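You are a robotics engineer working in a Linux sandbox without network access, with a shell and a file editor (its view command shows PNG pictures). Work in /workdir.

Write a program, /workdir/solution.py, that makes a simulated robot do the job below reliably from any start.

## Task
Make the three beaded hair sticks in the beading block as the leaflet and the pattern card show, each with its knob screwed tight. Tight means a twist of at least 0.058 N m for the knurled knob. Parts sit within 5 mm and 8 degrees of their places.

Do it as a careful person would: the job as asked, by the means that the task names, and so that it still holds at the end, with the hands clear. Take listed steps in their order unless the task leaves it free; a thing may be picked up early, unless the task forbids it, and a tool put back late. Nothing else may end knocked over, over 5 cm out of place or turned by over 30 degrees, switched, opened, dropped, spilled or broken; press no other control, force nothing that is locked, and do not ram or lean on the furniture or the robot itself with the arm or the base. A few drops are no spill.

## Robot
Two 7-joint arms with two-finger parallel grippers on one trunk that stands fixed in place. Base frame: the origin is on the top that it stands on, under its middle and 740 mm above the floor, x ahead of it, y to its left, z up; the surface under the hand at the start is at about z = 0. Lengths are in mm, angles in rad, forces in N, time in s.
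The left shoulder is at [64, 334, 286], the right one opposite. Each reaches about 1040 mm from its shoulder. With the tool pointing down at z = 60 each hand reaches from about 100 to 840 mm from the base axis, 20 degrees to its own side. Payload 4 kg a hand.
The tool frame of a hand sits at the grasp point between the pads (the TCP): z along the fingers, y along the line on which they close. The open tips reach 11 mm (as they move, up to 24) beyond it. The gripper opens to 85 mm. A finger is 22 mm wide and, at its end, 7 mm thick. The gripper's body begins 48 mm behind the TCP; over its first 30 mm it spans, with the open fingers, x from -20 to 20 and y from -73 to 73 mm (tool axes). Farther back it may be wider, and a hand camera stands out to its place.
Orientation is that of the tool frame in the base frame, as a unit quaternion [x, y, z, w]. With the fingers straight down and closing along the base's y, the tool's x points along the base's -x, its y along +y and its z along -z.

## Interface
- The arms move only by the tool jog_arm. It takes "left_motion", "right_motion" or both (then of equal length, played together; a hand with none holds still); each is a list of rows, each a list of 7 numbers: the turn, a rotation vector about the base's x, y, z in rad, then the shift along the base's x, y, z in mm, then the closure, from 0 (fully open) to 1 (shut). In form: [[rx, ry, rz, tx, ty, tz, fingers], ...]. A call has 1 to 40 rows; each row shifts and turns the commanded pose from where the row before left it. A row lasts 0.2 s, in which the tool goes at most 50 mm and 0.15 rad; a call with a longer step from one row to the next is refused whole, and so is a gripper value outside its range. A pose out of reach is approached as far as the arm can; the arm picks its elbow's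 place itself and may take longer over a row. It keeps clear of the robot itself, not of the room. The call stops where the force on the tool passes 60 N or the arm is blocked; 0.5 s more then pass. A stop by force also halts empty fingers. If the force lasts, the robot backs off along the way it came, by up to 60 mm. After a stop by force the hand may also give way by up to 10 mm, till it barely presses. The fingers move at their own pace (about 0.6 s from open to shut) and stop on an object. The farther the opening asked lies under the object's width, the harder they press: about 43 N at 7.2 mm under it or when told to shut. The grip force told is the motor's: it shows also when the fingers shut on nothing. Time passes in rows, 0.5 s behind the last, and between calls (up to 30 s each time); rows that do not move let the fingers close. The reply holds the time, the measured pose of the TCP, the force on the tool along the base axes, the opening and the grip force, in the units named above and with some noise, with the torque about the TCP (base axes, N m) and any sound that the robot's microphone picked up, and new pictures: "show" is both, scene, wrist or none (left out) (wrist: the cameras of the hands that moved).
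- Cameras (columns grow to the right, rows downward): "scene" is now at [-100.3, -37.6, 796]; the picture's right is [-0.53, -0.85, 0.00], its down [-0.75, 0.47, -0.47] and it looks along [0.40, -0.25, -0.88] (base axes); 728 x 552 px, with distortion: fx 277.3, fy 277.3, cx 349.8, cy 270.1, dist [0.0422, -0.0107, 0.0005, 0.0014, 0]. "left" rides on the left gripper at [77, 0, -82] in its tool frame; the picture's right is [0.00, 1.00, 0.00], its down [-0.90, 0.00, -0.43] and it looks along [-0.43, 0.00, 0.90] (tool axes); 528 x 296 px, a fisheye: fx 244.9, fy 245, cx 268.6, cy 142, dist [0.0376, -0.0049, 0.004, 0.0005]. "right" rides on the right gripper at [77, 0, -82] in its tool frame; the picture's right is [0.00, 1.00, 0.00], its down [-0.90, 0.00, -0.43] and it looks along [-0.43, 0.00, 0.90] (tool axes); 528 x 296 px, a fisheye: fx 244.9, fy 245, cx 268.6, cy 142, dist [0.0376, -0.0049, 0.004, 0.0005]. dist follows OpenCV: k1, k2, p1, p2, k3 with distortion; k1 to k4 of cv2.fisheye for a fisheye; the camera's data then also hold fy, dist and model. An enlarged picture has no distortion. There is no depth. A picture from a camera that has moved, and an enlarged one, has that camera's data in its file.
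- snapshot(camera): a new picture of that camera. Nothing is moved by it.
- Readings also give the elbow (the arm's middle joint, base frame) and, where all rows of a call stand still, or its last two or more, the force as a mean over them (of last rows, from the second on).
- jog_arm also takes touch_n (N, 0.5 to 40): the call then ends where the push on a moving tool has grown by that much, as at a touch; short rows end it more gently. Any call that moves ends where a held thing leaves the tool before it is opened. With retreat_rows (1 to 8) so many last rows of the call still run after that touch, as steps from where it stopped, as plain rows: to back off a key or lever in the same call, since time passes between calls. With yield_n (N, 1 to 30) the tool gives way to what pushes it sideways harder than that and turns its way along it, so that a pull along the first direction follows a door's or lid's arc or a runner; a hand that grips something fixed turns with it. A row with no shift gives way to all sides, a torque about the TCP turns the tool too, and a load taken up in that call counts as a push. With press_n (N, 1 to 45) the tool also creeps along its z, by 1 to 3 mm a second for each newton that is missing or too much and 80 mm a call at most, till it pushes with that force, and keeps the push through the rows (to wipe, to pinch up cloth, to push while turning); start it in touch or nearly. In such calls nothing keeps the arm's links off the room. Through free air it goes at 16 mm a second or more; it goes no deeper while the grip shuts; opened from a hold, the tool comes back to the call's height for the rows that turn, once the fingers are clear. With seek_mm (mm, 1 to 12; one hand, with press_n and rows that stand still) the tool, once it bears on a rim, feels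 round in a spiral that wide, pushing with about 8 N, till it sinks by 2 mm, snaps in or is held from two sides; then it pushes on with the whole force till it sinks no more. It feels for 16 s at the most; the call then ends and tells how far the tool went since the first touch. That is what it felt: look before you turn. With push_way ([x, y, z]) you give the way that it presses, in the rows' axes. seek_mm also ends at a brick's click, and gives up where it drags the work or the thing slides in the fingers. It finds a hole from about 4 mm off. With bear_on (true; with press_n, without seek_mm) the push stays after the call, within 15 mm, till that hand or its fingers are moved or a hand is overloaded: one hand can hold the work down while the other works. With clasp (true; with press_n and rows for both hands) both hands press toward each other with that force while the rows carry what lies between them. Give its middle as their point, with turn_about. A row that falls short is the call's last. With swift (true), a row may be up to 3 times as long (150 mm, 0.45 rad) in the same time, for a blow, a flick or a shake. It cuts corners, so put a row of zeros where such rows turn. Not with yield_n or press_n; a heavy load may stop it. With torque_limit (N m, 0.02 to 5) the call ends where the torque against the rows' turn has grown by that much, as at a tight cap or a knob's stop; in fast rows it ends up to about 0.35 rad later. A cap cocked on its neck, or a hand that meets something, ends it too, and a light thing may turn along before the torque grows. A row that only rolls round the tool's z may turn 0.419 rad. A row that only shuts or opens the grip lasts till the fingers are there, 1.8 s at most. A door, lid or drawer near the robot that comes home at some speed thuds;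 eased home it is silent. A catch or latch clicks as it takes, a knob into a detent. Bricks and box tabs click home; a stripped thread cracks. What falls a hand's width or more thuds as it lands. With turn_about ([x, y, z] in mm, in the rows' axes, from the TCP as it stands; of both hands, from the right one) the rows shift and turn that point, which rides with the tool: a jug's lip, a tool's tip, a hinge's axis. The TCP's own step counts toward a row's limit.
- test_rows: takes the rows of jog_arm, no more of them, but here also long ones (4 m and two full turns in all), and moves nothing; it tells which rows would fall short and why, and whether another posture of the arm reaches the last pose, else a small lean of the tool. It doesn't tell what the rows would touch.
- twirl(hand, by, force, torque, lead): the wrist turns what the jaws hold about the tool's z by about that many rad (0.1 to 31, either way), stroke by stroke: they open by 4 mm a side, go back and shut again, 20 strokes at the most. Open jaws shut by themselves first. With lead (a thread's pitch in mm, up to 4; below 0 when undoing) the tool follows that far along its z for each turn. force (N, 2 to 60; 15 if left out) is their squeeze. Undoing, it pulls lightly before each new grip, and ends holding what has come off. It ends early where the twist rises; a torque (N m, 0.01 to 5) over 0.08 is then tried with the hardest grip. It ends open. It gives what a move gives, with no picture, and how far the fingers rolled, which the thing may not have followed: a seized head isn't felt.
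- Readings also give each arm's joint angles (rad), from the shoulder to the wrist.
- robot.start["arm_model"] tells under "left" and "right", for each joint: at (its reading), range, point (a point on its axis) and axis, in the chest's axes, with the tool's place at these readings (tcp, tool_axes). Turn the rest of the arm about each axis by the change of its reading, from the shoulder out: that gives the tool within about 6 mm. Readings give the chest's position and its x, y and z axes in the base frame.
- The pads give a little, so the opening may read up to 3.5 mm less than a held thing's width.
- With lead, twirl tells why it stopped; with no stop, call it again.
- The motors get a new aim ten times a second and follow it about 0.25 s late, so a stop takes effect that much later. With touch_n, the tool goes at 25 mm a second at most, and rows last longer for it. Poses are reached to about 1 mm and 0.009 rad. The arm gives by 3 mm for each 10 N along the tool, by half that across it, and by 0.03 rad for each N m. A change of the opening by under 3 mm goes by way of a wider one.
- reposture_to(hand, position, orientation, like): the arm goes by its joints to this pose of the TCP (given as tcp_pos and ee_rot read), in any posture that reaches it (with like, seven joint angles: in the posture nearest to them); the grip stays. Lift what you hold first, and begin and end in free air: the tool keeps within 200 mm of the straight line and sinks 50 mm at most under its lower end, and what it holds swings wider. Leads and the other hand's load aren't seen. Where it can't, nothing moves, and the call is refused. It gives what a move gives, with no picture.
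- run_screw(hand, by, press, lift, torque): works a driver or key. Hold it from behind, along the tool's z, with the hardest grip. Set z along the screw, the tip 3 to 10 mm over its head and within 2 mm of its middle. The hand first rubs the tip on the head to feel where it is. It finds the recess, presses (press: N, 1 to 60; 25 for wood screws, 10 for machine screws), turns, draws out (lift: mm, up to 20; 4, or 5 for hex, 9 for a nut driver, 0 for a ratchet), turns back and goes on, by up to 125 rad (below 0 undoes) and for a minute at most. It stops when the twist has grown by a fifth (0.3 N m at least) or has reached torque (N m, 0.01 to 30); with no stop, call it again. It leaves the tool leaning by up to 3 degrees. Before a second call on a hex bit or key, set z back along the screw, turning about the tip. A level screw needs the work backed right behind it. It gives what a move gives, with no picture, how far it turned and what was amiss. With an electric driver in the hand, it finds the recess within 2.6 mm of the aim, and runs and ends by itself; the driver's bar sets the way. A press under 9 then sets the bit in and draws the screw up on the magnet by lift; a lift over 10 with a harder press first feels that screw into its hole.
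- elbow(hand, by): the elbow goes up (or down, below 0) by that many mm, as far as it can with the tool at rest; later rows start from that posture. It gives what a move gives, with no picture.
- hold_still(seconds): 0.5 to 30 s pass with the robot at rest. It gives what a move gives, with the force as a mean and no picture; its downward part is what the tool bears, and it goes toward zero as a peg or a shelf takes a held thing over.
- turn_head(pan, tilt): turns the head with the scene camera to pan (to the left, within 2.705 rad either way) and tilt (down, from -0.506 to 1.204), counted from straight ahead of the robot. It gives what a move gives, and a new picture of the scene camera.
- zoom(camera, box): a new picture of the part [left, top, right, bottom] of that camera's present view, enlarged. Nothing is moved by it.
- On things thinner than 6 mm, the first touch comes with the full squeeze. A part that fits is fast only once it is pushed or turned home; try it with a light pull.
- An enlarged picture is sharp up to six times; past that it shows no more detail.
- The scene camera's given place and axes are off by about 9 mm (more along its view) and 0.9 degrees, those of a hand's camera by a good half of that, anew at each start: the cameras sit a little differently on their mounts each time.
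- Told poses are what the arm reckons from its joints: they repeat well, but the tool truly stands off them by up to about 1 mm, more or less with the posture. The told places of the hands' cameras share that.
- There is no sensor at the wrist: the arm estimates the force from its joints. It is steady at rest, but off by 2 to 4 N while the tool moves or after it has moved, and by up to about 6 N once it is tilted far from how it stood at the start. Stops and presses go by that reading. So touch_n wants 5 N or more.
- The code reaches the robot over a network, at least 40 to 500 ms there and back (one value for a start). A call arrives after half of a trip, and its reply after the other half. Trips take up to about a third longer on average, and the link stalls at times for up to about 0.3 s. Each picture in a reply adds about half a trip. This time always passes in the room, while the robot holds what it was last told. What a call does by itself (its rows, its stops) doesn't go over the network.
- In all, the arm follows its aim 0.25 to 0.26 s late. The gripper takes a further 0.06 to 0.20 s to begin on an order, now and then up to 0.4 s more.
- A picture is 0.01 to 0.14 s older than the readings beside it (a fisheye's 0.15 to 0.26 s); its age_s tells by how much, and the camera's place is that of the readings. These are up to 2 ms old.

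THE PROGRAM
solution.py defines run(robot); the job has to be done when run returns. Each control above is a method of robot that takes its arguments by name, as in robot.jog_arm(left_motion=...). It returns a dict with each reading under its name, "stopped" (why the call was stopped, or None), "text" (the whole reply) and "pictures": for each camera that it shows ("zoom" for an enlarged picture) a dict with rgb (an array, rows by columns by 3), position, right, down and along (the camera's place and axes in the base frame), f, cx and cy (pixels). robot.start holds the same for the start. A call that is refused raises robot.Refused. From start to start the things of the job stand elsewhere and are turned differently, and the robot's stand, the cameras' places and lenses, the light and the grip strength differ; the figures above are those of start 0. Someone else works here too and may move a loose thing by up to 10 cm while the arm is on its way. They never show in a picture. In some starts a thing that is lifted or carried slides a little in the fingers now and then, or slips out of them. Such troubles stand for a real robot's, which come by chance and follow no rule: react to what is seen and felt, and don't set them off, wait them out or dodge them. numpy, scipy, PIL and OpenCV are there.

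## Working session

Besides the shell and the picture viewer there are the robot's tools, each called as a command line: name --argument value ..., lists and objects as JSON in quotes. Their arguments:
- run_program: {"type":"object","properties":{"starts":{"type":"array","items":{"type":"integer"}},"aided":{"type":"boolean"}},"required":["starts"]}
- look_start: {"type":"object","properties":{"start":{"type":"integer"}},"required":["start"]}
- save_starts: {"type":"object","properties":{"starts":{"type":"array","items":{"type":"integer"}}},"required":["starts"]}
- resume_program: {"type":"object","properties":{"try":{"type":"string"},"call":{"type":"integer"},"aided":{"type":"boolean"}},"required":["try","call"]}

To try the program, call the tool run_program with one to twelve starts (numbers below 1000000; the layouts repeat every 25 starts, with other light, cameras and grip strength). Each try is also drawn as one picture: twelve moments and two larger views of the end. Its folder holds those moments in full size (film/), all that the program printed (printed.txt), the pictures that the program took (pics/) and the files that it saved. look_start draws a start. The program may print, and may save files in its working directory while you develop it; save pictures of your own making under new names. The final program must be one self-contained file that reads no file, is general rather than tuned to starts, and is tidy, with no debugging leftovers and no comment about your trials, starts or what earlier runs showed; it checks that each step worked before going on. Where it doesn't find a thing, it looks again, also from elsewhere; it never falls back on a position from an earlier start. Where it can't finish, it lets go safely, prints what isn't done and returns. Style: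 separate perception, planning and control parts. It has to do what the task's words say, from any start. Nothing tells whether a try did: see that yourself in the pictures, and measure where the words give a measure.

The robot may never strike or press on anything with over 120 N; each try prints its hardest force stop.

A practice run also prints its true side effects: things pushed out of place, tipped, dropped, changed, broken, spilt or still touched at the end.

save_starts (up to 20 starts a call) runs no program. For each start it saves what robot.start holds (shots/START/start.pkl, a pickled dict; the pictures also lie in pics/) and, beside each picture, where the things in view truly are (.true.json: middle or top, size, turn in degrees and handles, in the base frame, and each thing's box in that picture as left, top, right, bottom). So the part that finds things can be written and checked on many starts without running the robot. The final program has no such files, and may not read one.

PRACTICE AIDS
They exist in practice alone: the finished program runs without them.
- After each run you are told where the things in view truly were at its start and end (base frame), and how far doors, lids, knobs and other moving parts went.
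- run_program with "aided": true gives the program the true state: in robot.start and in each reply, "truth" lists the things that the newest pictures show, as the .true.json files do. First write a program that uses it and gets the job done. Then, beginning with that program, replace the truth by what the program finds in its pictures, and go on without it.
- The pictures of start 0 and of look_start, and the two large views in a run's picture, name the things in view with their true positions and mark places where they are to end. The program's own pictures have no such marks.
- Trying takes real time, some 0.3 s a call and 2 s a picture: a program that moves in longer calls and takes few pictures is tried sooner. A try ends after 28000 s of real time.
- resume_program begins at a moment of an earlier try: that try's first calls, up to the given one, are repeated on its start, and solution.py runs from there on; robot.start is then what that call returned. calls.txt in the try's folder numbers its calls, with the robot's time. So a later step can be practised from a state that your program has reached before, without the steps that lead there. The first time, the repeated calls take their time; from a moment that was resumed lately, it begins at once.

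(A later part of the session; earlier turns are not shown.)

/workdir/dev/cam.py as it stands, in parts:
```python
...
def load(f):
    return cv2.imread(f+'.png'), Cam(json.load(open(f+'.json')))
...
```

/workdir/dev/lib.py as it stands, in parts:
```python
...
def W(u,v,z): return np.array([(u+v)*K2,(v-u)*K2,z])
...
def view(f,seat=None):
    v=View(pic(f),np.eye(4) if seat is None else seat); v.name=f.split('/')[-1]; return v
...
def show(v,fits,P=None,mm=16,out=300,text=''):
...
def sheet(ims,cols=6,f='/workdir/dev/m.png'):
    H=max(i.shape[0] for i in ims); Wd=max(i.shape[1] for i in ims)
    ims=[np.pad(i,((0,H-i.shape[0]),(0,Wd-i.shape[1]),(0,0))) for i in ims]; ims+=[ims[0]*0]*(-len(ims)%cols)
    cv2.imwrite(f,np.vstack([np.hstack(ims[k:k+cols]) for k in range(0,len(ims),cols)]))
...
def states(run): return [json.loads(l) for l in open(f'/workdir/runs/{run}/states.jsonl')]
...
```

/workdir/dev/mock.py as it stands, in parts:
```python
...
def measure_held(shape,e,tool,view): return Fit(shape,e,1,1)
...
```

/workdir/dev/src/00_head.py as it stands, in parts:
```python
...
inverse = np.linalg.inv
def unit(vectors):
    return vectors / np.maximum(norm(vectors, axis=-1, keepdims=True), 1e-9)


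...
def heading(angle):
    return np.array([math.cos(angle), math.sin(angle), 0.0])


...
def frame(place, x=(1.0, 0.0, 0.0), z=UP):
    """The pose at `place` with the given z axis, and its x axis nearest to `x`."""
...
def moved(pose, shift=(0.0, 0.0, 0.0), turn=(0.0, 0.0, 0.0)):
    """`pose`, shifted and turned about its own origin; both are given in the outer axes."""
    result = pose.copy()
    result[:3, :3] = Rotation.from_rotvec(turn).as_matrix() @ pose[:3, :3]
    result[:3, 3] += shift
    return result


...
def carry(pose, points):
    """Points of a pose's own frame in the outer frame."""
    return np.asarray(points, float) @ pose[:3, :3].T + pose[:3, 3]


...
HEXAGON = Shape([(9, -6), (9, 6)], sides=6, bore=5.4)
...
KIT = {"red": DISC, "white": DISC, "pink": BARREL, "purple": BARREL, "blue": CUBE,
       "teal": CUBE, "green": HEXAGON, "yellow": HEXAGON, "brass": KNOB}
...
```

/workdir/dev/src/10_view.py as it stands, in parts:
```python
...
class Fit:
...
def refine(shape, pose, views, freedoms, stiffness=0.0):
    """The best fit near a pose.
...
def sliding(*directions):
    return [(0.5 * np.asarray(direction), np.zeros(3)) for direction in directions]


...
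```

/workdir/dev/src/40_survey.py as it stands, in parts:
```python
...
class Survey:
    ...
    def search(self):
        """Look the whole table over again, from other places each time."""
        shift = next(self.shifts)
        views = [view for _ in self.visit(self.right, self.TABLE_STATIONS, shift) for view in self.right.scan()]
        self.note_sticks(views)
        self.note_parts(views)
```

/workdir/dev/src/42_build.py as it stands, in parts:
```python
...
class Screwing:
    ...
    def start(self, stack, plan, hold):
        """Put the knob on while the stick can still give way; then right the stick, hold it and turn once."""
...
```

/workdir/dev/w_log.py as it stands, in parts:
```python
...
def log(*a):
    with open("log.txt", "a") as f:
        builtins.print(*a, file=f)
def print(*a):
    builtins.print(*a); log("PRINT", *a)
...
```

```bash
cd /workdir; for s in 0 2 6; do echo "=== $s"; awk '/==== STEP add_bead/{f=1} f' runs/023_start$s/log.txt | grep -E "STEP|measure_held|measure_tip|line_up|feel_to<put_on|calibrate|is_shown" | cut -c1-260; done; grep calibrate runs/023_start*/log.txt | grep '\*' | cut -c1-220
```

```text
=== 0
==== STEP add_bead [array([355.6, -40.3,  50. ])] t 217.2
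      * is_shown (True, 'teal', 0.65, 'teal', array([679.3,  29. ,   7. ]), 'TRUE cube bead [678.8  29.7   7. ] tilt 0 yaw -56.0')
      * is_shown (True, 'teal', 0.69, 'teal', array([679.4,  29. ,   7. ]), 'TRUE cube bead [678.8  29.7   7. ] tilt 0 yaw -56.0')
      * measure_held (array([ 0. ,  0. , 19.2]), 'q=0.70 at=[-1.  -1.  19.2] axis=[-0.0, 0.0, -1.0]', array([352.6, -44.6, 207.4]), 'TRUE cube bead [352.1 -43.8 208. ] tilt 0 yaw -45.0')
      * measure_tip (array([353.4, -39.2, 173. ]), array([ -2.2,   1.1, 123. ]), 'TRUE hair stick [353.6 -39.6  89. ] tilt 1 yaw -65.0')
 146 t= 249.5 cpu= 0.2 jog_a r [2] [354.5 -39.3 204.6] o=14.1 F=[ 0.5 -0.1  2. ] glide<line_up<put_on<add_bead
 147 t= 250.9 cpu= 0.0 jog_a r [19, 6] [354.6 -39.  198.8] o=14.1 F=[-0.6  0.   1.8] STOP stopped in row 4 (right hand): the force on the tool changed feel_to<put_on<add_bead
      * measure_held (array([-1. , -1. , 18.8]), 'q=0.66 at=[-0.6 -0.7 18.8] axis=[0.0, 0.0, -1.0]', array([354.7, -43.8, 207. ]), 'TRUE cube bead [353.6 -43.8 207. ] tilt 0 yaw -45.0')
      * measure_tip (array([354.5, -39.4, 173. ]), array([ -1.1,   0.9, 123. ]), 'TRUE hair stick [355.  -39.6  89. ] tilt 1 yaw -65.0')
 151 t= 254.3 cpu= 0.2 jog_a r [2] [354.9 -40.  203.8] o=14.1 F=[-0.1 -0.5  1.6] glide<line_up<put_on<add_bead
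 152 t= 255.1 cpu= 0.0 jog_a r [1] [355.9 -39.8 203.8] o=14.1 F=[ 0.  -0.3  0.8] glide<line_up<put_on<add_bead
 153 t= 256.6 cpu= 0.0 jog_a r [19, 6] [356.2 -39.2 199.1] o=14.1 F=[1.3 0.1 1.8] STOP stopped in row 5 (right hand): the force on the tool changed feel_to<put_on<add_bead
      * measure_held (array([-0.6, -0.7, 19.1]), 'q=0.70 at=[-0.9 -1.  19.1] axis=[0.0, 0.0, -1.0]', array([353.9, -44. , 206.5]), 'TRUE cube bead [353.6 -43.8 206. ] tilt 0 yaw -45.0')
      * measure_tip (array([356.3, -40.7, 173. ]), array([  0.7,  -0.4, 123. ]), 'TRUE hair stick [355.7 -40.3  89. ] tilt 0 yaw -65.0')
 157 t= 259.9 cpu= 0.2 jog_a r [2] [357.9 -40.7 204. ] o=14.1 F=[ 0.3 -2.8  0.2] glide<line_up<put_on<add_bead
 158 t= 260.7 cpu= 0.0 jog_a r [1] [358.5 -39.3 203.9] o=14.1 F=[ 0.  -1.7 -0.8] glide<line_up<put_on<add_bead
 159 t= 262.1 cpu= 0.0 jog_a r [19, 6] [358.6 -39.  198.9] o=14.1 F=[-0.8  0.3  0.6] STOP stopped in row 4 (right hand): the force on the tool changed feel_to<put_on<add_bead
      * measure_held (array([-0.9, -1. , 19.1]), 'q=0.69 at=[-0.8 -1.  19.1] axis=[0.0, -0.0, -1.0]', array([354.3, -43.8, 207.4]), 'TRUE cube bead [353.6 -43.8 207. ] tilt 0 yaw -45.0')
      * measure_tip (array([356.1, -40.6, 173. ]), array([  0.5,  -0.3, 123. ]), 'TRUE hair stick [355.7 -40.3  89. ] tilt 0 yaw -65.0')
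 163 t= 265.4 cpu= 0.2 jog_a r [2] [355.9 -41.8 204.3] o=14.1 F=[-1.5  1.4  1.1] glide<line_up<put_on<add_bead
 164 t= 266.2 cpu= 0.0 jog_a r [1] [357.  -41.6 204.7] o=14.1 F=[-2.   0.7  1.2] glide<line_up<put_on<add_bead
 165 t= 267.7 cpu= 0.0 jog_a r [19, 6] [357.4 -41.  199.2] o=14.1 F=[0.  1.3 1.3] STOP stopped in row 5 (right hand): the force on the tool changed feel_to<put_on<add_bead
      * measure_held (array([-0.8, -1. , 19.2]), 'q=0.70 at=[-0.9 -1.  19.2] axis=[0.0, 0.0, -1.0]', array([354.1, -44.3, 207.4]), 'TRUE cube bead [353.6 -43.8 207. ] tilt 0 yaw -45.0')
      * measure_tip (array([356.1, -40.7, 173. ]), array([  0.5,  -0.4, 123. ]), 'TRUE hair stick [355.7 -40.3  89. ] tilt 0 yaw -65.0')
 169 t= 271.0 cpu= 0.2 jog_a r [2] [356.9 -40.7 203.6] o=14.1 F=[2.2 2.4 2.3] glide<line_up<put_on<add_bead
 170 t= 271.8 cpu= 0.0 jog_a r [1] [357.9 -40.7 203.3] o=14.1 F=[1.8 2.  2.2] glide<line_up<put_on<add_bead
 171 t= 273.2 cpu= 0.0 jog_a r [19, 6] [357.7 -40.9 199. ] o=14.1 F=[2.4 2.6 0.5] STOP stopped in row 4 (right hand): the force on the tool changed feel_to<put_on<add_bead
      * measure_held (array([-0.9, -1. , 19.2]), 'q=0.70 at=[-0.9 -1.  19.2] axis=[0.0, 0.0, -1.0]', array([354.5, -44.1, 207.5]), 'TRUE cube bead [353.6 -43.8 207. ] tilt 0 yaw -45.0')
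      * measure_tip (array([355.4, -40.9, 173. ]), array([ -0.1,  -0.6, 123. ]), 'TRUE hair stick [354.3 -40.3  89. ] tilt 0 yaw -65.0')
 175 t= 276.5 cpu= 0.2 jog_a r [2] [355.8 -39.7 203.6] o=14.1 F=[-0.5 -0.4  0.7] glide<line_up<put_on<add_bead
 176 t= 280.9 cpu= 0.0 jog_a r [19, 6] [355.6 -40.4 162. ] o=14.1 F=[0.6 0.5 0.6] feel_to<put_on<add_bead
      * is_shown (True, 'teal', 0.57, 'teal', array([355.9, -41.3, 124. ]), 'TRUE cube bead [355. -41. 124.] tilt 0 yaw -45.0')
==== STEP add_bead [array([430.6, -40.3,  50. ])] t 283.2
      * is_shown (True, 'purple', 0.59, 'purple', array([ 528.3, -253. ,    7. ]), 'TRUE barrel bead [ 528.2 -252.4    7. ] tilt 0 yaw 27.0')
      * is_shown (True, 'purple', 0.59, 'purple', array([ 528.4, -253. ,    7. ]), 'TRUE barrel bead [ 528.2 -252.4    7. ] tilt 0 yaw 27.0')
      * is_shown (np.False_, 'purple', 0.01, 'white', array([ 529.6, -252.1,    7.5]), 'TRUE knurled knob [ 483.7 -243.2    8. ] tilt 0 yaw -144.0')
      * is_shown (True, 'purple', 0.64, 'purple', array([ 516.3, -156.3,    7. ]), 'TRUE barrel bead [ 515.5 -156.3    7. ] tilt 0 yaw 27.0')
      * is_shown (True, 'purple', 0.65, 'purple', array([ 516.3, -156.2,    7. ]), 'TRUE barrel bead [ 515.5 -156.3    7. ] tilt 0 yaw 27.0')
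      * is_shown (True, 'purple', 0.56, 'purple', array([511. ,  79.5,   7. ]), 'TRUE barrel bead [509.8  79.9   7. ] tilt 0 yaw 56.0')
      * is_shown (True, 'purple', 0.56, 'purple', array([510.8,  79.4,   7. ]), 'TRUE barrel bead [509.8  79.9   7. ] tilt 0 yaw 56.0')
      * measure_held (array([ 0.3, -0. , 19.2]), 'q=0.65 at=[-0.7 -0.9 19.2] axis=[0.0, 0.0, -1.0]', array([427.2, -38.5, 207.4]), 'TRUE barrel bead [426.4 -37.5 207. ] tilt 0 yaw 27.0')
      * measure_tip (array([427.2, -42.9, 173. ]), array([ -3.3,  -2.6, 123. ]), 'TRUE hair stick [428.5 -41.   89. ] tilt 2 yaw -22.0')
 238 t= 356.8 cpu= 0.2 jog_a r [2] [428.  -43.2 203.9] o=14.3 F=[0.8 0.5 2.3] glide<line_up<put_on<add_bead
 239 t= 357.6 cpu= 0.0 jog_a r [1] [427.8 -43.4 204.1] o=14.3 F=[0.2 0.2 2. ] glide<line_up<put_on<add_bead
 240 t= 359.3 cpu= 0.0 jog_a r [30, 6] [427.8 -43.8 199.2] o=14.3 F=[-1.4  1.2 -0.7] STOP stopped in row 5 (right hand): the force on the tool changed feel_to<put_on<add_bead
      * measure_held (array([-0.7, -0.9, 19.2]), 'q=0.65 at=[-0.6 -1.  19.2] axis=[-0.0, 0.0, -1.0]', array([428.1, -38.9, 206.6]), 'TRUE barrel bead [427.1 -38.2 207. ] tilt 0 yaw 27.0')
      * measure_tip (array([427. , -42.7, 173. ]), array([ -3.5,  -2.4, 123. ]), 'TRUE hair stick [428.5 -41.   89. ] tilt 2 yaw -22.0')
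 244 t= 362.9 cpu= 0.2 jog_a r [2] [427.3 -43.5 204.2] o=14.3 F=[-0.4  1.6 -0.8] glide<line_up<put_on<add_bead
 245 t= 369.5 cpu= 0.0 jog_a r [30, 6] [427.9 -42.7 143.3] o=14.3 F=[ 0.7 -1.3  1.7] STOP stopped in row 30 (right hand): the force on the tool change feel_to<put_on<add_bead
      * is_shown (True, 'purple', 0.46, 'purple', array([427.4, -43.5, 124. ]), 'TRUE barrel bead [427.1 -42.4 124. ] tilt 3 yaw 27.0')
==== STEP add_bead [array([505.6, -40.2,  50. ])] t 372.6
      * is_shown (True, 'white', 0.56, 'white', array([600.1, -31. ,  12.5]), 'TRUE disc bead [599.6 -31.1  13. ] tilt 0 yaw 44.0')
      * is_shown (True, 'white', 0.52, 'white', array([600.3, -31.1,  12.5]), 'TRUE disc bead [599.6 -31.1  13. ] tilt 0 yaw 44.0')
      * measure_held (array([-0. ,  0. , 21.1]), 'q=0.59 at=[-0.8 -0.8 21.1] axis=[-0.0, 0.0, -1.0]', array([501.8, -39.6, 204.4]), 'TRUE disc bead [501.3 -38.9 204. ] tilt 0 yaw 60.0')
      * measure_tip (array([506.5, -36.7, 173. ]), array([  0.9,   3.5, 123. ]), 'TRUE hair stick [505.6 -38.9  89. ] tilt 1 yaw -35.0')
 266 t= 394.0 cpu= 0.2 jog_a r [2] [507.1 -37.5 203.3] o=18.7 F=[ 0.   0.4 -0.5] glide<line_up<put_on<add_bead
 267 t= 400.5 cpu= 0.0 jog_a r [30, 6] [507.3 -37.2 142.9] o=18.7 F=[0.3 1.1 2.1] STOP stopped in row 29 (right hand): the force on the tool change feel_to<put_on<add_bead
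      * is_shown (True, 'white', 0.41, 'white', array([507.2, -37.5, 121.5]), 'TRUE disc bead [506.3 -36.8 121. ] tilt 2 yaw 60.0')
=== 2
==== STEP add_bead [array([353.9, -40.9,  50. ])] t 234.2
      * is_shown (True, 'teal', 0.72, 'teal', array([794.6, -98.7,  15. ]), 'TRUE cube bead [796.2 -97.6  15. ] tilt 0 yaw 119.0')
      * is_shown (True, 'teal', 0.74, 'teal', array([794.7, -98.8,  15. ]), 'TRUE cube bead [796.2 -97.6  15. ] tilt 0 yaw 119.0')
      * measure_held (array([ 0.1,  0. , 19. ]), 'q=0.69 at=[ 1.4  0.3 19. ] axis=[0.0, 0.0, -1.0]', array([351.2, -43.7, 207.3]), 'TRUE cube bead [352.1 -42.4 207. ] tilt 0 yaw 135.0')
      * measure_tip (array([353.6, -46. , 173. ]), array([ -0.3,  -5.2, 123. ]), 'TRUE hair stick [354.3 -41.7  89. ] tilt 2 yaw -59.0')
 158 t= 266.1 cpu= 0.2 jog_a r [2] [352.1 -47.  204.3] o=14.1 F=[ 1.7 -0.7  0.6] glide<line_up<put_on<add_bead
 159 t= 270.6 cpu= 0.0 jog_a r [19, 6] [352.4 -46.9 162.2] o=14.1 F=[ 2.5 -0.4  0.8] feel_to<put_on<add_bead
      * is_shown (True, 'teal', 0.54, 'teal', array([352.2, -44.8, 124. ]), 'TRUE cube bead [353.6 -43.8 124. ] tilt 2 yaw 131.0')
==== STEP add_bead [array([428.9, -40.8,  50. ])] t 273.2
      * is_shown (True, 'purple', 0.65, 'purple', array([ 548.3, -124.9,    7. ]), 'TRUE barrel bead [ 550.1 -124.5    7. ] tilt 0 yaw 26.0')
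      * is_shown (True, 'purple', 0.6, 'purple', array([ 548.2, -124.8,    7. ]), 'TRUE barrel bead [ 550.1 -124.5    7. ] tilt 0 yaw 26.0')
      * measure_held (array([-0.1,  0. , 19.8]), 'q=0.74 at=[ 0.9  0.4 19.8] axis=[-0.0, -0.0, -1.0]', array([424.5, -39.8, 207.4]), 'TRUE barrel bead [426.4 -38.9 207. ] tilt 0 yaw 41.0')
      * measure_tip (array([432.5, -44.8, 173. ]), array([  3.7,  -4. , 123. ]), 'TRUE hair stick [432.  -41.7  89. ] tilt 2 yaw -20.0')
 181 t= 296.7 cpu= 0.2 jog_a r [2] [431.8 -44.6 204.4] o=14.7 F=[ 0.3 -0.2 -0.7] glide<line_up<put_on<add_bead
 182 t= 297.5 cpu= 0.0 jog_a r [1] [431.9 -43.1 204.7] o=14.7 F=[ 0.1 -0.4 -0.9] glide<line_up<put_on<add_bead
 183 t= 304.1 cpu= 0.0 jog_a r [30, 6] [432.1 -43.1 143.8] o=14.7 F=[ 0.4 -1.4  0.8] STOP stopped in row 30 (right hand): the force on the tool change feel_to<put_on<add_bead
      * is_shown (True, 'purple', 0.5, 'purple', array([432.4, -44.4, 124. ]), 'TRUE barrel bead [433.5 -43.1 124. ] tilt 3 yaw 40.0')
==== STEP add_bead [array([503.9, -40.7,  50. ])] t 306.8
      * is_shown (True, 'white', 0.57, 'white', array([599.5,  51. ,   4.5]), 'TRUE disc bead [600.3  51.6   5. ] tilt 0 yaw 84.0')
      * is_shown (True, 'white', 0.55, 'white', array([599.3,  51.1,   4.5]), 'TRUE disc bead [600.3  51.6   5. ] tilt 0 yaw 84.0')
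      * measure_held (array([ 0.2,  0. , 21.5]), 'q=0.63 at=[ 0.9  0.3 21.5] axis=[0.0, -0.0, -1.0]', array([499.6, -39.7, 203.7]), 'TRUE disc bead [501.3 -38.9 204. ] tilt 0 yaw 98.0')
      * measure_tip (array([505.7, -43.8, 173. ]), array([  1.9,  -3. , 123. ]), 'TRUE hair stick [506.3 -41.   89. ] tilt 1 yaw -34.0')
 204 t= 328.9 cpu= 0.2 jog_a r [2] [505.  -42.9 203.5] o=18.9 F=[ 1.3 -1.8  0.9] glide<line_up<put_on<add_bead
 205 t= 335.4 cpu= 0.0 jog_a r [30, 6] [504.9 -42.8 142.9] o=18.9 F=[ 1.5 -1.   0.6] STOP stopped in row 30 (right hand): the force on the tool change feel_to<put_on<add_bead
      * is_shown (True, 'white', 0.46, 'white', array([505. , -43.6, 121.5]), 'TRUE disc bead [506.3 -42.4 121. ] tilt 2 yaw 98.0')
=== 6
==== STEP add_bead [array([354.8, -39.7,  50. ])] t 258.6
      * is_shown (True, 'teal', 0.7, 'teal', array([779.6, -86. ,  15. ]), 'TRUE cube bead [780.6 -86.3  15. ] tilt 0 yaw 164.0')
      * is_shown (True, 'teal', 0.72, 'teal', array([779.7, -85.9,  15. ]), 'TRUE cube bead [780.6 -86.3  15. ] tilt 0 yaw 164.0')
      * measure_held (array([-0.1,  0. , 19.3]), 'q=0.77 at=[-2.4  0.5 19.3] axis=[0.0, 0.0, -1.0]', array([350.2, -43.9, 207. ]), 'TRUE cube bead [352.1 -42.4 210. ] tilt 0 yaw -135.0')
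      * measure_tip (array([354., -40., 173.]), array([ -0.7,  -0.2, 123. ]), 'TRUE hair stick [354.3 -40.3  89. ] tilt 0 yaw -56.0')
 149 t= 293.5 cpu= 0.2 jog_a r [2] [355.3 -38.5 204.3] o=14.1 F=[-0.1 -0.1 -0.2] glide<line_up<put_on<add_bead
 150 t= 294.6 cpu= 0.0 jog_a r [1] [355.3 -37.5 204.2] o=14.1 F=[-0.4  0.8  0.2] glide<line_up<put_on<add_bead
 151 t= 296.7 cpu= 0.0 jog_a r [19, 6] [355.6 -36.8 196.3] o=14.1 F=[1.1 0.6 0.6] STOP stopped in row 7 (right hand): the force on the tool changed feel_to<put_on<add_bead
      * measure_held (array([-2.4,  0.5, 16.3]), 'q=0.65 at=[-0.1  0.7 16.3] axis=[0.0, 0.0, -1.0]', array([353.9, -40.3, 206.8]), 'TRUE cube bead [354.3 -40.3 207. ] tilt 0 yaw -135.0')
      * measure_tip (array([354.6, -40.1, 173. ]), array([ -0.1,  -0.4, 123. ]), 'TRUE hair stick [354.3 -40.3  89. ] tilt 0 yaw -56.0')
 155 t= 301.1 cpu= 0.2 jog_a r [2] [354.5 -39.9 201.1] o=14.1 F=[-0.7 -0.4  0. ] glide<line_up<put_on<add_bead
 156 t= 302.1 cpu= 0.0 jog_a r [1] [353.6 -39.6 201.3] o=14.1 F=[ 0.   0.1 -0.7] glide<line_up<put_on<add_bead
 157 t= 306.7 cpu= 0.0 jog_a r [19, 6] [353.7 -39.6 159.1] o=14.1 F=[0.1 0.6 0.2] feel_to<put_on<add_bead
      * is_shown (True, 'teal', 0.57, 'teal', array([353.7, -40.4, 124. ]), 'TRUE cube bead [354.3 -40.3 124. ] tilt 0 yaw -133.0')
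==== STEP add_bead [array([429.8, -39.6,  50. ])] t 309.8
      * is_shown (True, 'purple', 0.55, 'purple', array([ 776. , -125.1,   15. ]), 'TRUE barrel bead [ 776.4 -125.9   15. ] tilt 0 yaw -136.0')
      * is_shown (True, 'purple', 0.61, 'purple', array([ 776.1, -125.1,   15. ]), 'TRUE barrel bead [ 776.4 -125.9   15. ] tilt 0 yaw -136.0')
      * measure_held (array([-0.1,  0. , 19.3]), 'q=0.66 at=[-0.6  0.4 19.3] axis=[-0.0, 0.0, -1.0]', array([426.1, -42.2, 207.4]), 'TRUE barrel bead [427.1 -42.4 208. ] tilt 1 yaw -135.0')
      * measure_tip (array([431. , -39.3, 173. ]), array([  1.3,   0.3, 123. ]), 'TRUE hair stick [430.6 -40.3  89. ] tilt 0 yaw -22.0')
 178 t= 338.0 cpu= 0.2 jog_a r [2] [430.8 -38.8 204.4] o=14.4 F=[-0.2  1.1  1. ] glide<line_up<put_on<add_bead
 179 t= 344.9 cpu= 0.0 jog_a r [30, 6] [431.5 -38.7 143.1] o=14.4 F=[0.7 0.6 0.9] STOP stopped in row 30 (right hand): the force on the tool change feel_to<put_on<add_bead
      * is_shown (True, 'purple', 0.44, 'purple', array([429.5, -40. , 124. ]), 'TRUE barrel bead [429.9 -39.6 124. ] tilt 0 yaw -135.0')
==== STEP add_bead [array([504.8, -39.5,  50. ])] t 348.5
      * is_shown (True, 'white', 0.47, 'white', array([472.4,  18.6,   4.5]), 'TRUE disc bead [472.3  18.4   5. ] tilt 0 yaw -2.0')
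      * is_shown (True, 'white', 0.5, 'white', array([472.4,  18.4,   4.5]), 'TRUE disc bead [472.3  18.4   5. ] tilt 0 yaw -2.0')
      * measure_held (array([ 0.2, -0. , 21.3]), 'q=0.63 at=[-1.1  0.6 21.3] axis=[-0.0, 0.0, -1.0]', array([500.8, -43.4, 205.3]), 'TRUE disc bead [501.3 -43.1 205. ] tilt 0 yaw -32.0')
      * measure_tip (array([504.4, -39.5, 173. ]), array([ -0.4,   0.1, 123. ]), 'TRUE hair stick [504.9 -39.6  89. ] tilt 0 yaw -31.0')
 201 t= 374.2 cpu= 0.2 jog_a r [2] [504.9 -37.9 203.5] o=18.9 F=[-0.1  0.5  0.2] glide<line_up<put_on<add_bead
 202 t= 381.1 cpu= 0.0 jog_a r [30, 6] [505.4 -38.3 142.9] o=18.9 F=[ 0.6 -0.2 -0.1] STOP stopped in row 30 (right hand): the force on the tool change feel_to<put_on<add_bead
      * is_shown (True, 'white', 0.36, 'white', array([505.4, -38.7, 121.5]), 'TRUE disc bead [505.6 -38.9 122. ] tilt 0 yaw -32.0')
runs/023_start0/log.txt:      * calibrate (12, [[355.6, -40.3, 50.1], [430.6, -40.3, 50.1], [505.6, -40.2, 50.1]], array([-1.5, -3.1,  4. ]))
runs/023_start0/log.txt:      * calibrate (5, [[356.1, -40.1, 50.1], [431.1, -40.2, 50.1], [506.1, -40.2, 50.1]], array([ 0.8,  1.5, -4.1]))
runs/023_start2/log.txt:      * calibrate (12, [[353.9, -40.9, 50.3], [428.9, -40.8, 50.3], [503.9, -40.7, 50.3]], array([-0.7, -7.3,  9.8]))
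runs/023_start2/log.txt:      * calibrate (5, [[355.1, -40.4, 50.0], [430.1, -39.5, 50.0], [505.1, -38.6, 50.0]], array([-3.5,  3.7, -1.7]))
runs/023_start6/log.txt:      * calibrate (12, [[354.8, -39.7, 50.1], [429.8, -39.6, 50.1], [504.8, -39.5, 50.1]], array([1.7, 2.5, 4.7]))
runs/023_start6/log.txt:      * calibrate (5, [[355.0, -39.7, 50.1], [430.0, -39.7, 50.1], [505.0, -39.8, 50.1]], array([ 7.3, -1.2,  5.1]))
runs/023_start9/log.txt:      * calibrate (12, [[354.7, -39.2, 50.7], [429.7, -39.0, 50.7], [504.6, -38.9, 50.7]], array([-2.7,  6.9,  6.1]))
runs/023_start9/log.txt:      * calibrate (5, [[354.9, -40.0, 50.8], [429.9, -39.9, 50.8], [504.9, -39.8, 50.8]], array([2.3, 4.9, 1.4]))
```

```bash
cd /workdir; sed -n '/ 14[0-9] t=/p;/ 15[0-2] t=/p' runs/023_start0/log.txt | cut -c1-200; ls runs/023_start0/pics | grep png | tr '\n' ' '; head -c 600 runs/023_start0/pics/$(ls runs/023_start0/pics | grep zoom.json | tail -1)
```

```text
 140 t= 242.0 cpu= 0.0 jog_a r [1] [679.2  29.1  26.2] o=14.1 F=[0.3 0.6 1.4] grip<pick_up<take<fetch<add_bead
 141 t= 244.0 cpu= 0.0 jog_a r [6] [679.4  28.6 196.8] o=14.1 F=[0.9 0.8 0.4] glide<pick_up<take<fetch<add_bead
 142 t= 246.9 cpu= 0.1 repos r [] [355.  -40.9 261.3] o=14.1 F=[ 1.  -0.4 -0.3] q=[-0.18, -0.31, -0.32, 2.24, -0.1, 1.2, -0.09] dq=0.01 reach<come_over<add_bead
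 143 t= 246.9 cpu= 0.0 test_ r [2] reach<come_over<add_bead
 144 t= 247.8 cpu= 0.0 jog_a r [1] [352.6 -43.8 226.6] o=14.1 F=[-0.8 -0.4  1. ] glide<sight<put_on<add_bead
 145 t= 247.8 cpu= 0.0 zoom r [[230, 135, 318, 223]] close_up<sight<put_on<add_bead
 146 t= 249.5 cpu= 0.2 jog_a r [2] [354.5 -39.3 204.6] o=14.1 F=[ 0.5 -0.1  2. ] glide<line_up<put_on<add_bead
 147 t= 250.9 cpu= 0.0 jog_a r [19, 6] [354.6 -39.  198.8] o=14.1 F=[-0.6  0.   1.8] STOP stopped in row 4 (right hand): the force on the tool changed feel_to<put_on<add_bead
 148 t= 251.7 cpu= 0.0 jog_a r [1] [354.3 -39.2 211.4] o=14.1 F=[0.6 1.1 0.9] glide<put_on<add_bead
 149 t= 252.6 cpu= 0.0 jog_a r [1] [353.8 -43.1 226.1] o=14.1 F=[-1.1  1.8  0.3] glide<sight<put_on<add_bead
 150 t= 252.6 cpu= 0.0 zoom r [[228, 137, 316, 225]] close_up<sight<put_on<add_bead
 151 t= 254.3 cpu= 0.2 jog_a r [2] [354.9 -40.  203.8] o=14.1 F=[-0.1 -0.5  1.6] glide<line_up<put_on<add_bead
 152 t= 255.1 cpu= 0.0 jog_a r [1] [355.9 -39.8 203.8] o=14.1 F=[ 0.  -0.3  0.8] glide<line_up<put_on<add_bead
000_left.png 000_right.png 000_scene.png 007_right.png 011_right.png 013_right.png 016_right.png 017_zoom.png 018_zoom.png 020_right.png 021_zoom.png 022_zoom.png 025_right.png 026_zoom.png 027_zoom.png 029_right.png 030_zoom.png 031_zoom.png 035_right.png 038_right.png 041_right.png 043_right.png 046_right.png 053_left.png 056_left.png 059_left.png 062_left.png 064_left.png 070_zoom.png 075_zoom.png 087_left.png 088_zoom.png 100_zoom.png 104_zoom.png 116_left.png 117_zoom.png 129_zoom.png 132_zoom.png 144_left.png 145_zoom.png 159_zoom.png 163_zoom.png 173_zoom.png 178_zoom.png 185_zoom.png 191_zoom.png 197_zoom.png 204_zoom.png 209_zoom.png 214_zoom.png 219_zoom.png 230_zoom.png 232_right.png 233_zoom.png 236_zoom.png 241_zoom.png 258_zoom.png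 262_zoom.png 271_zoom.png 278_zoom.png 283_zoom.png 287_zoom.png 292_zoom.png 301_zoom.png 307_zoom.png {"position": [370.4, -451.5, 342.5], "right": [-0.8666, -0.499, 0.003], "down": [-0.4499, 0.7839, 0.4278], "along": [-0.2159, 0.3694, -0.9038], "f": 1420.4, "cx": 224.7, "cy": 421.6, "age_s": 0.241}
```

```bash
cd /workdir; sed -n '143,147p' runs/023_start0/calls.txt | cut -c1-400; cat runs/023_start0/pics/000_right.json; echo; cat runs/023_start0/pics/173_zoom.json; echo; cat start0/pics/000_right.json; python - <<'E'
import pickle
d=pickle.load(open('/workdir/shots/0/start.pkl','rb'))
print(d['right_tcp_pos'],d['right_ee_rot']); p=d['pictures']['right']; print({k:v for k,v in p.items() if k!='rgb'})
E
```

```text
143 247.0 s test_rows
144 247.8 s jog_arm
145 248.3 s zoom
146 249.5 s jog_arm
147 250.9 s jog_arm
{"position": [300.8, -571.1, 434.3], "right": [-0.0003, 1.0, -0.0014], "down": [0.9027, 0.0008, 0.4301], "along": [0.4301, -0.0011, -0.9027], "f": 244.9, "cx": 268.6, "cy": 142.0, "fy": 245.0, "dist": [0.0376, -0.0049, 0.004, 0.0005], "model": "fisheye", "age_s": 0.247}
{"position": [295.3, -281.1, 308.6], "right": [-0.0038, -1.0, -0.0012], "down": [-0.9025, 0.003, 0.4307], "along": [-0.4307, 0.0027, -0.9025], "f": 1406.9, "cx": 230.8, "cy": 40.7, "age_s": 0.243}
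{"position": [300.8, -571.1, 434.3], "right": [-0.0003, 1.0, -0.0014], "down": [0.9027, 0.0008, 0.4301], "along": [0.4301, -0.0011, -0.9027], "f": 244.9, "cx": 268.6, "cy": 142.0, "fy": 245.0, "dist": [0.0376, -0.0049, 0.004, 0.0005], "model": "fisheye", "age_s": 0.247}[377.3, -570.1, 352.2] [-0.001, 1.0, 0.0, 0.0]
{'position': array([ 300.8, -571.1,  434.3]), 'right': array([-3.0e-04,  1.0e+00, -1.4e-03]), 'down': array([9.027e-01, 8.000e-04, 4.301e-01]), 'along': array([ 0.4301, -0.0011, -0.9027]), 'f': 244.9, 'cx': 268.6, 'cy': 142.0, 'fy': 245.0, 'dist': array([ 0.0376, -0.0049,  0.004 ,  0.0005]), 'model': 'fisheye', 'age_s': 0.247}
```

```bash
cd /workdir; cat > dev/t_mount.py <<'E'
exec(open('/workdir/dev/lib.py').read())
import re
for run in sys.argv[1:]:
    F=sorted(glob.glob(f'/workdir/runs/{run}/pics/*.png'))[3:]
    last={}; k=0; out={'l':[],'r':[]}
    for line in open(f'/workdir/runs/{run}/log.txt'):
        m=re.match(r'\s*(\d+) t=\s*([\d.]+) cpu=\s*[\d.]+ (\w+) (\w) (.*)',line)
        if not m: continue
        n,t,name,side,rest=m.groups()
        p=re.search(r'\[\s*(-?[\d.]+)\s+(-?[\d.]+)\s+(-?[\d.]+)\s*\] o=',rest)
        if p: last[side]=(W(*map(float,p.groups())),name)
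        if name in('snaps','zoom'):
            d=json.load(open(F[k][:-4]+'.json')); k+=1
            told=frame(d['position'],d['right'],d['along'])
            tool=told@inverse(frame((77,0,-82),(0,1,0),(-.4305,0,.9026)))
            out[side].append((n,last[side][1],carry(inverse(tool),last[side][0])))
    for s in out:
        a=np.array([x[2] for x in out[s]]); print(run,s,a.mean(0),a.std(0))
    if len(sys.argv)==2:
        for x in out['r']: print(x)
E
python dev/t_mount.py 023_start0; python dev/t_mount.py 023_start2 023_start6
python - <<'E'
exec(open('/workdir/dev/lib.py').read())
for s in range(12):
    d=pickle.load(open(f'/workdir/shots/{s}/start.pkl','rb')); o=[]
    for side in('left','right'):
        p=d['pictures'][side]; told=frame(p['position'],p['right'],p['along']); tool=told@inverse(frame((77,0,-82),(0,1,0),(-.4305,0,.9026)))
        o.append(carry(inverse(tool),d[side+'_tcp_pos']))
    print(s,*o)
E
```

```text
023_start0 l [ 0.11 -0.06 -0.34] [0.2  0.3  0.28]
023_start0 r [-0.14 -0.13  0.19] [0.42 0.47 0.3 ]
('6', 'repos', array([ 0.12,  0.42, -0.21]))
('9', 'jog_a', array([0.37, 0.17, 0.31]))
('11', 'repos', array([0.26, 0.48, 0.24]))
('13', 'repos', array([0.07, 0.68, 0.27]))
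('14', 'repos', array([0.  , 0.73, 0.28]))
('15', 'repos', array([0.  , 0.72, 0.28]))
('17', 'repos', array([0.23, 0.09, 0.25]))
('18', 'repos', array([0.29, 0.02, 0.24]))
('19', 'repos', array([0.3 , 0.02, 0.35]))
('21', 'repos', array([ 0.54, -0.77,  0.32]))
('22', 'repos', array([ 0.54, -0.77,  0.32]))
('23', 'repos', array([ 0.54, -0.77,  0.32]))
('25', 'repos', array([-0.13, -0.91,  0.35]))
('26', 'repos', array([-0.19, -0.99,  0.35]))
('27', 'repos', array([-0.19, -0.98,  0.36]))
('30', 'jog_a', array([ 0.96, -0.39,  0.02]))
('33', 'jog_a', array([ 0.74, -0.53,  0.23]))
('35', 'repos', array([-0.77, -0.22,  0.29]))
('37', 'repos', array([-0.03,  0.36,  0.24]))
('39', 'repos', array([-0.28,  0.54, -0.1 ]))
('72', 'jog_a', array([-0.39,  0.52, -0.24]))
('96', 'jog_a', array([-0.39,  0.52, -0.24]))
('120', 'jog_a', array([-0.39,  0.52, -0.24]))
('132', 'jog_a', array([-0.44, -0.4 , -0.07]))
('136', 'jog_a', array([-0.26, -0.58,  0.43]))
('145', 'jog_a', array([ 0.07, -0.41,  0.02]))
('150', 'jog_a', array([-0.22, -0.75, -0.22]))
('156', 'jog_a', array([-0.05, -0.44,  0.09]))
('162', 'jog_a', array([-0.25, -0.22,  0.85]))
('168', 'jog_a', array([-0.35, -0.49,  0.74]))
('174', 'jog_a', array([-0.48, -0.3 ,  0.74]))
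('179', 'jog_a', array([ 0.18, -0.34,  0.23]))
('183', 'jog_a', array([-0.56,  0.18,  0.05]))
('188', 'jog_a', array([-0.37, -0.01,  0.1 ]))
('198', 'jog_a', array([-0.67,  0.24,  0.27]))
('200', 'jog_a', array([-0.41, -0.03,  0.18]))
('201', 'jog_a', array([-0.41, -0.03,  0.18]))
('204', 'jog_a', array([-0.18, -0.53, -0.06]))
('209', 'jog_a', array([-0.31, -0.25,  0.9 ]))
('224', 'jog_a', array([-0.61, -0.28,  0.4 ]))
('228', 'jog_a', array([-0.49, -0.37, -0.5 ]))
('237', 'jog_a', array([-0.81, -0.13,  0.34]))
('243', 'jog_a', array([-0.54,  0.14,  0.17]))
('248', 'jog_a', array([-0.42,  0.21, -0.15]))
('252', 'jog_a', array([ 0.58,  0.1 , -0.19]))
('256', 'jog_a', array([-0.6 , -0.74, -0.01]))
('265', 'jog_a', array([-0.56,  0.03,  0.7 ]))
('270', 'jog_a', array([-0.75, -0.15, -0.23]))
023_start2 l [ 0.18  0.04 -0.26] [0.25 0.24 0.23]
023_start2 r [ 0.27 -0.35  0.08] [0.26 0.5  0.26]
023_start6 l [-0.02  0.01 -0.38] [0.32 0.23 0.32]
023_start6 r [ 0.13 -0.02 -0.06] [0.55 0.36 0.22]
0 [-0.11 -0.21 -0.32] [0.47 1.09 0.07]
1 [-0.52  0.16 -0.42] [0.55 0.01 0.04]
2 [ 0.21 -0.27 -0.48] [-0.48 -0.18  0.13]
3 [ 0.09 -0.15 -0.5 ] [ 0.11 -0.8   0.  ]
4 [ 0.03 -0.19 -0.38] [-0.01  0.54  0.29]
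5 [ 0.11  0.21 -0.19] [ 0.23 -0.48  0.24]
6 [ 0.19  0.05 -0.11] [ 0.25 -0.51 -0.15]
7 [ 0.16 -0.07 -0.36] [-0.12  0.66  0.18]
8 [ 0.03  0.04 -0.38] [ 0.56 -0.2   0.05]
9 [ 0.17 -0.04  0.07] [ 0.52 -0.56  0.11]
10 [ 0.35  0.21 -0.16] [-0.15  0.12  0.24]
11 [ 0.15  0.12 -0.16] [0.53 0.22 0.23]
```

```bash
cd /workdir; cat > dev/t_held.py <<'E'
exec(open('/workdir/dev/lib.py').read())
import re
def sights(run):
    F=sorted(glob.glob(f'/workdir/runs/{run}/pics/*.png'))[3:]; k=0; L=open(f'/workdir/runs/{run}/log.txt').read().split('\n'); seat=np.array(states(run)[-1]['seats'][1]); col=None
    for i,line in enumerate(L):
        c=re.search(r"\* measure_part \('(\w+)'",line)
        if c: col=c.group(1)
        m=re.match(r'\s*(\d+) t=\s*([\d.]+) cpu=\s*[\d.]+ (\w+) (\w) (.*)',line)
        if not m: continue
        n,t,name,side,rest=m.groups()
        if name in('snaps','zoom'):
            k+=1
            if 'sight<' in rest:
                e=[float(x) for x in re.search(r'array\(\[([^\]]*)\]',L[i+1]).group(1).split(',')]
                ax=eval(re.search(r'axis=(\[[^\]]*\])',L[i+1]).group(1))
                yield n,col,view(F[k-1],seat),e
if __name__=='__main__':
  ims=[]
  for run in sys.argv[1:]:
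    for n,col,v,e in sights(run):
        tool=v.told@inverse(frame((77,0,-82),(0,1,0),(-.4305,0,.9026))); sh=KIT[col]
        exp=frame(e,(1,0,0),(0,0,-1)); exp=exp@frame((0,0,0),heading(math.pi/2 if sh is HEXAGON else 0))
        f=measure_held(sh,exp,tool,v); p=tool@f.pose
        ray=unit(p[:3,3]-v.eye); out=[]
        for d in np.arange(-5,5.1,1):
            g=refine(sh,moved(p,ray*d/-ray[2]),[v],sliding(tool[:3,0],tool[:3,1])); out.append(g.quality)
        print(run[-1],n,col,f.place,np.round(out,2).tolist(),np.argmax(out)-5)
        ims.append(show(v,[Fit(sh,p,0,0)],mm=14,out=300,text=f'{run[-1]} {n}'))
  sheet(ims[:1]+ims[6:17],6)
E
python dev/t_held.py 023_start0 023_start2 023_start6
```

```text
0 145 teal [-0.45  0.1  19.2 ] [0.34, 0.36, 0.42, 0.54, 0.63, 0.7, 0.75, 0.79, 0.8, 0.79, 0.75] 3
0 150 teal [-0.07  0.08 18.8 ] [0.34, 0.36, 0.4, 0.46, 0.58, 0.66, 0.73, 0.77, 0.79, 0.79, 0.76] 3
0 156 teal [-0.35  0.13 19.1 ] [0.34, 0.36, 0.42, 0.52, 0.63, 0.7, 0.75, 0.79, 0.8, 0.79, 0.75] 3
0 162 teal [-0.3   0.09 19.1 ] [0.34, 0.35, 0.41, 0.5, 0.61, 0.68, 0.74, 0.78, 0.79, 0.78, 0.74] 3
0 168 teal [-0.39  0.09 19.2 ] [0.34, 0.35, 0.42, 0.51, 0.62, 0.69, 0.75, 0.78, 0.8, 0.78, 0.75] 3
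0 174 teal [-0.38  0.08 19.2 ] [0.33, 0.36, 0.41, 0.52, 0.63, 0.69, 0.75, 0.78, 0.79, 0.78, 0.74] 3
0 237 purple [-0.18  0.15 19.2 ] [0.37, 0.4, 0.49, 0.57, 0.63, 0.67, 0.68, 0.69, 0.67, 0.6, 0.51] 2
0 243 purple [-0.1   0.13 19.2 ] [0.37, 0.4, 0.47, 0.56, 0.62, 0.66, 0.67, 0.68, 0.67, 0.61, 0.51] 2
0 265 white [-0.25  0.3  21.1 ] [0.29, 0.34, 0.39, 0.46, 0.51, 0.57, 0.6, 0.59, 0.53, 0.45, 0.39] 1
2 157 teal [ 1.1   0.12 19.  ] [0.34, 0.35, 0.39, 0.46, 0.58, 0.68, 0.74, 0.76, 0.77, 0.75, 0.73] 3
2 180 purple [ 0.63  0.25 19.8 ] [0.38, 0.47, 0.55, 0.63, 0.7, 0.73, 0.74, 0.73, 0.69, 0.6, 0.49] 1
2 203 white [ 0.58  0.18 21.5 ] [0.33, 0.34, 0.4, 0.45, 0.54, 0.61, 0.64, 0.63, 0.56, 0.47, 0.4] 1
6 148 teal [-2.26 -0.03 19.3 ] [0.51, 0.6, 0.68, 0.73, 0.76, 0.77, 0.76, 0.72, 0.64, 0.58, 0.5] 0
6 154 teal [ 0.02  0.13 16.3 ] [0.34, 0.34, 0.45, 0.51, 0.59, 0.66, 0.72, 0.75, 0.76, 0.74, 0.71] 3
6 177 purple [-0.51 -0.08 19.3 ] [0.36, 0.45, 0.5, 0.58, 0.63, 0.66, 0.67, 0.67, 0.64, 0.57, 0.47] 1
6 200 white [-0.99 -0.02 21.3 ] [0.38, 0.44, 0.5, 0.53, 0.57, 0.6, 0.6, 0.58, 0.53, 0.46, 0.4] 0
```

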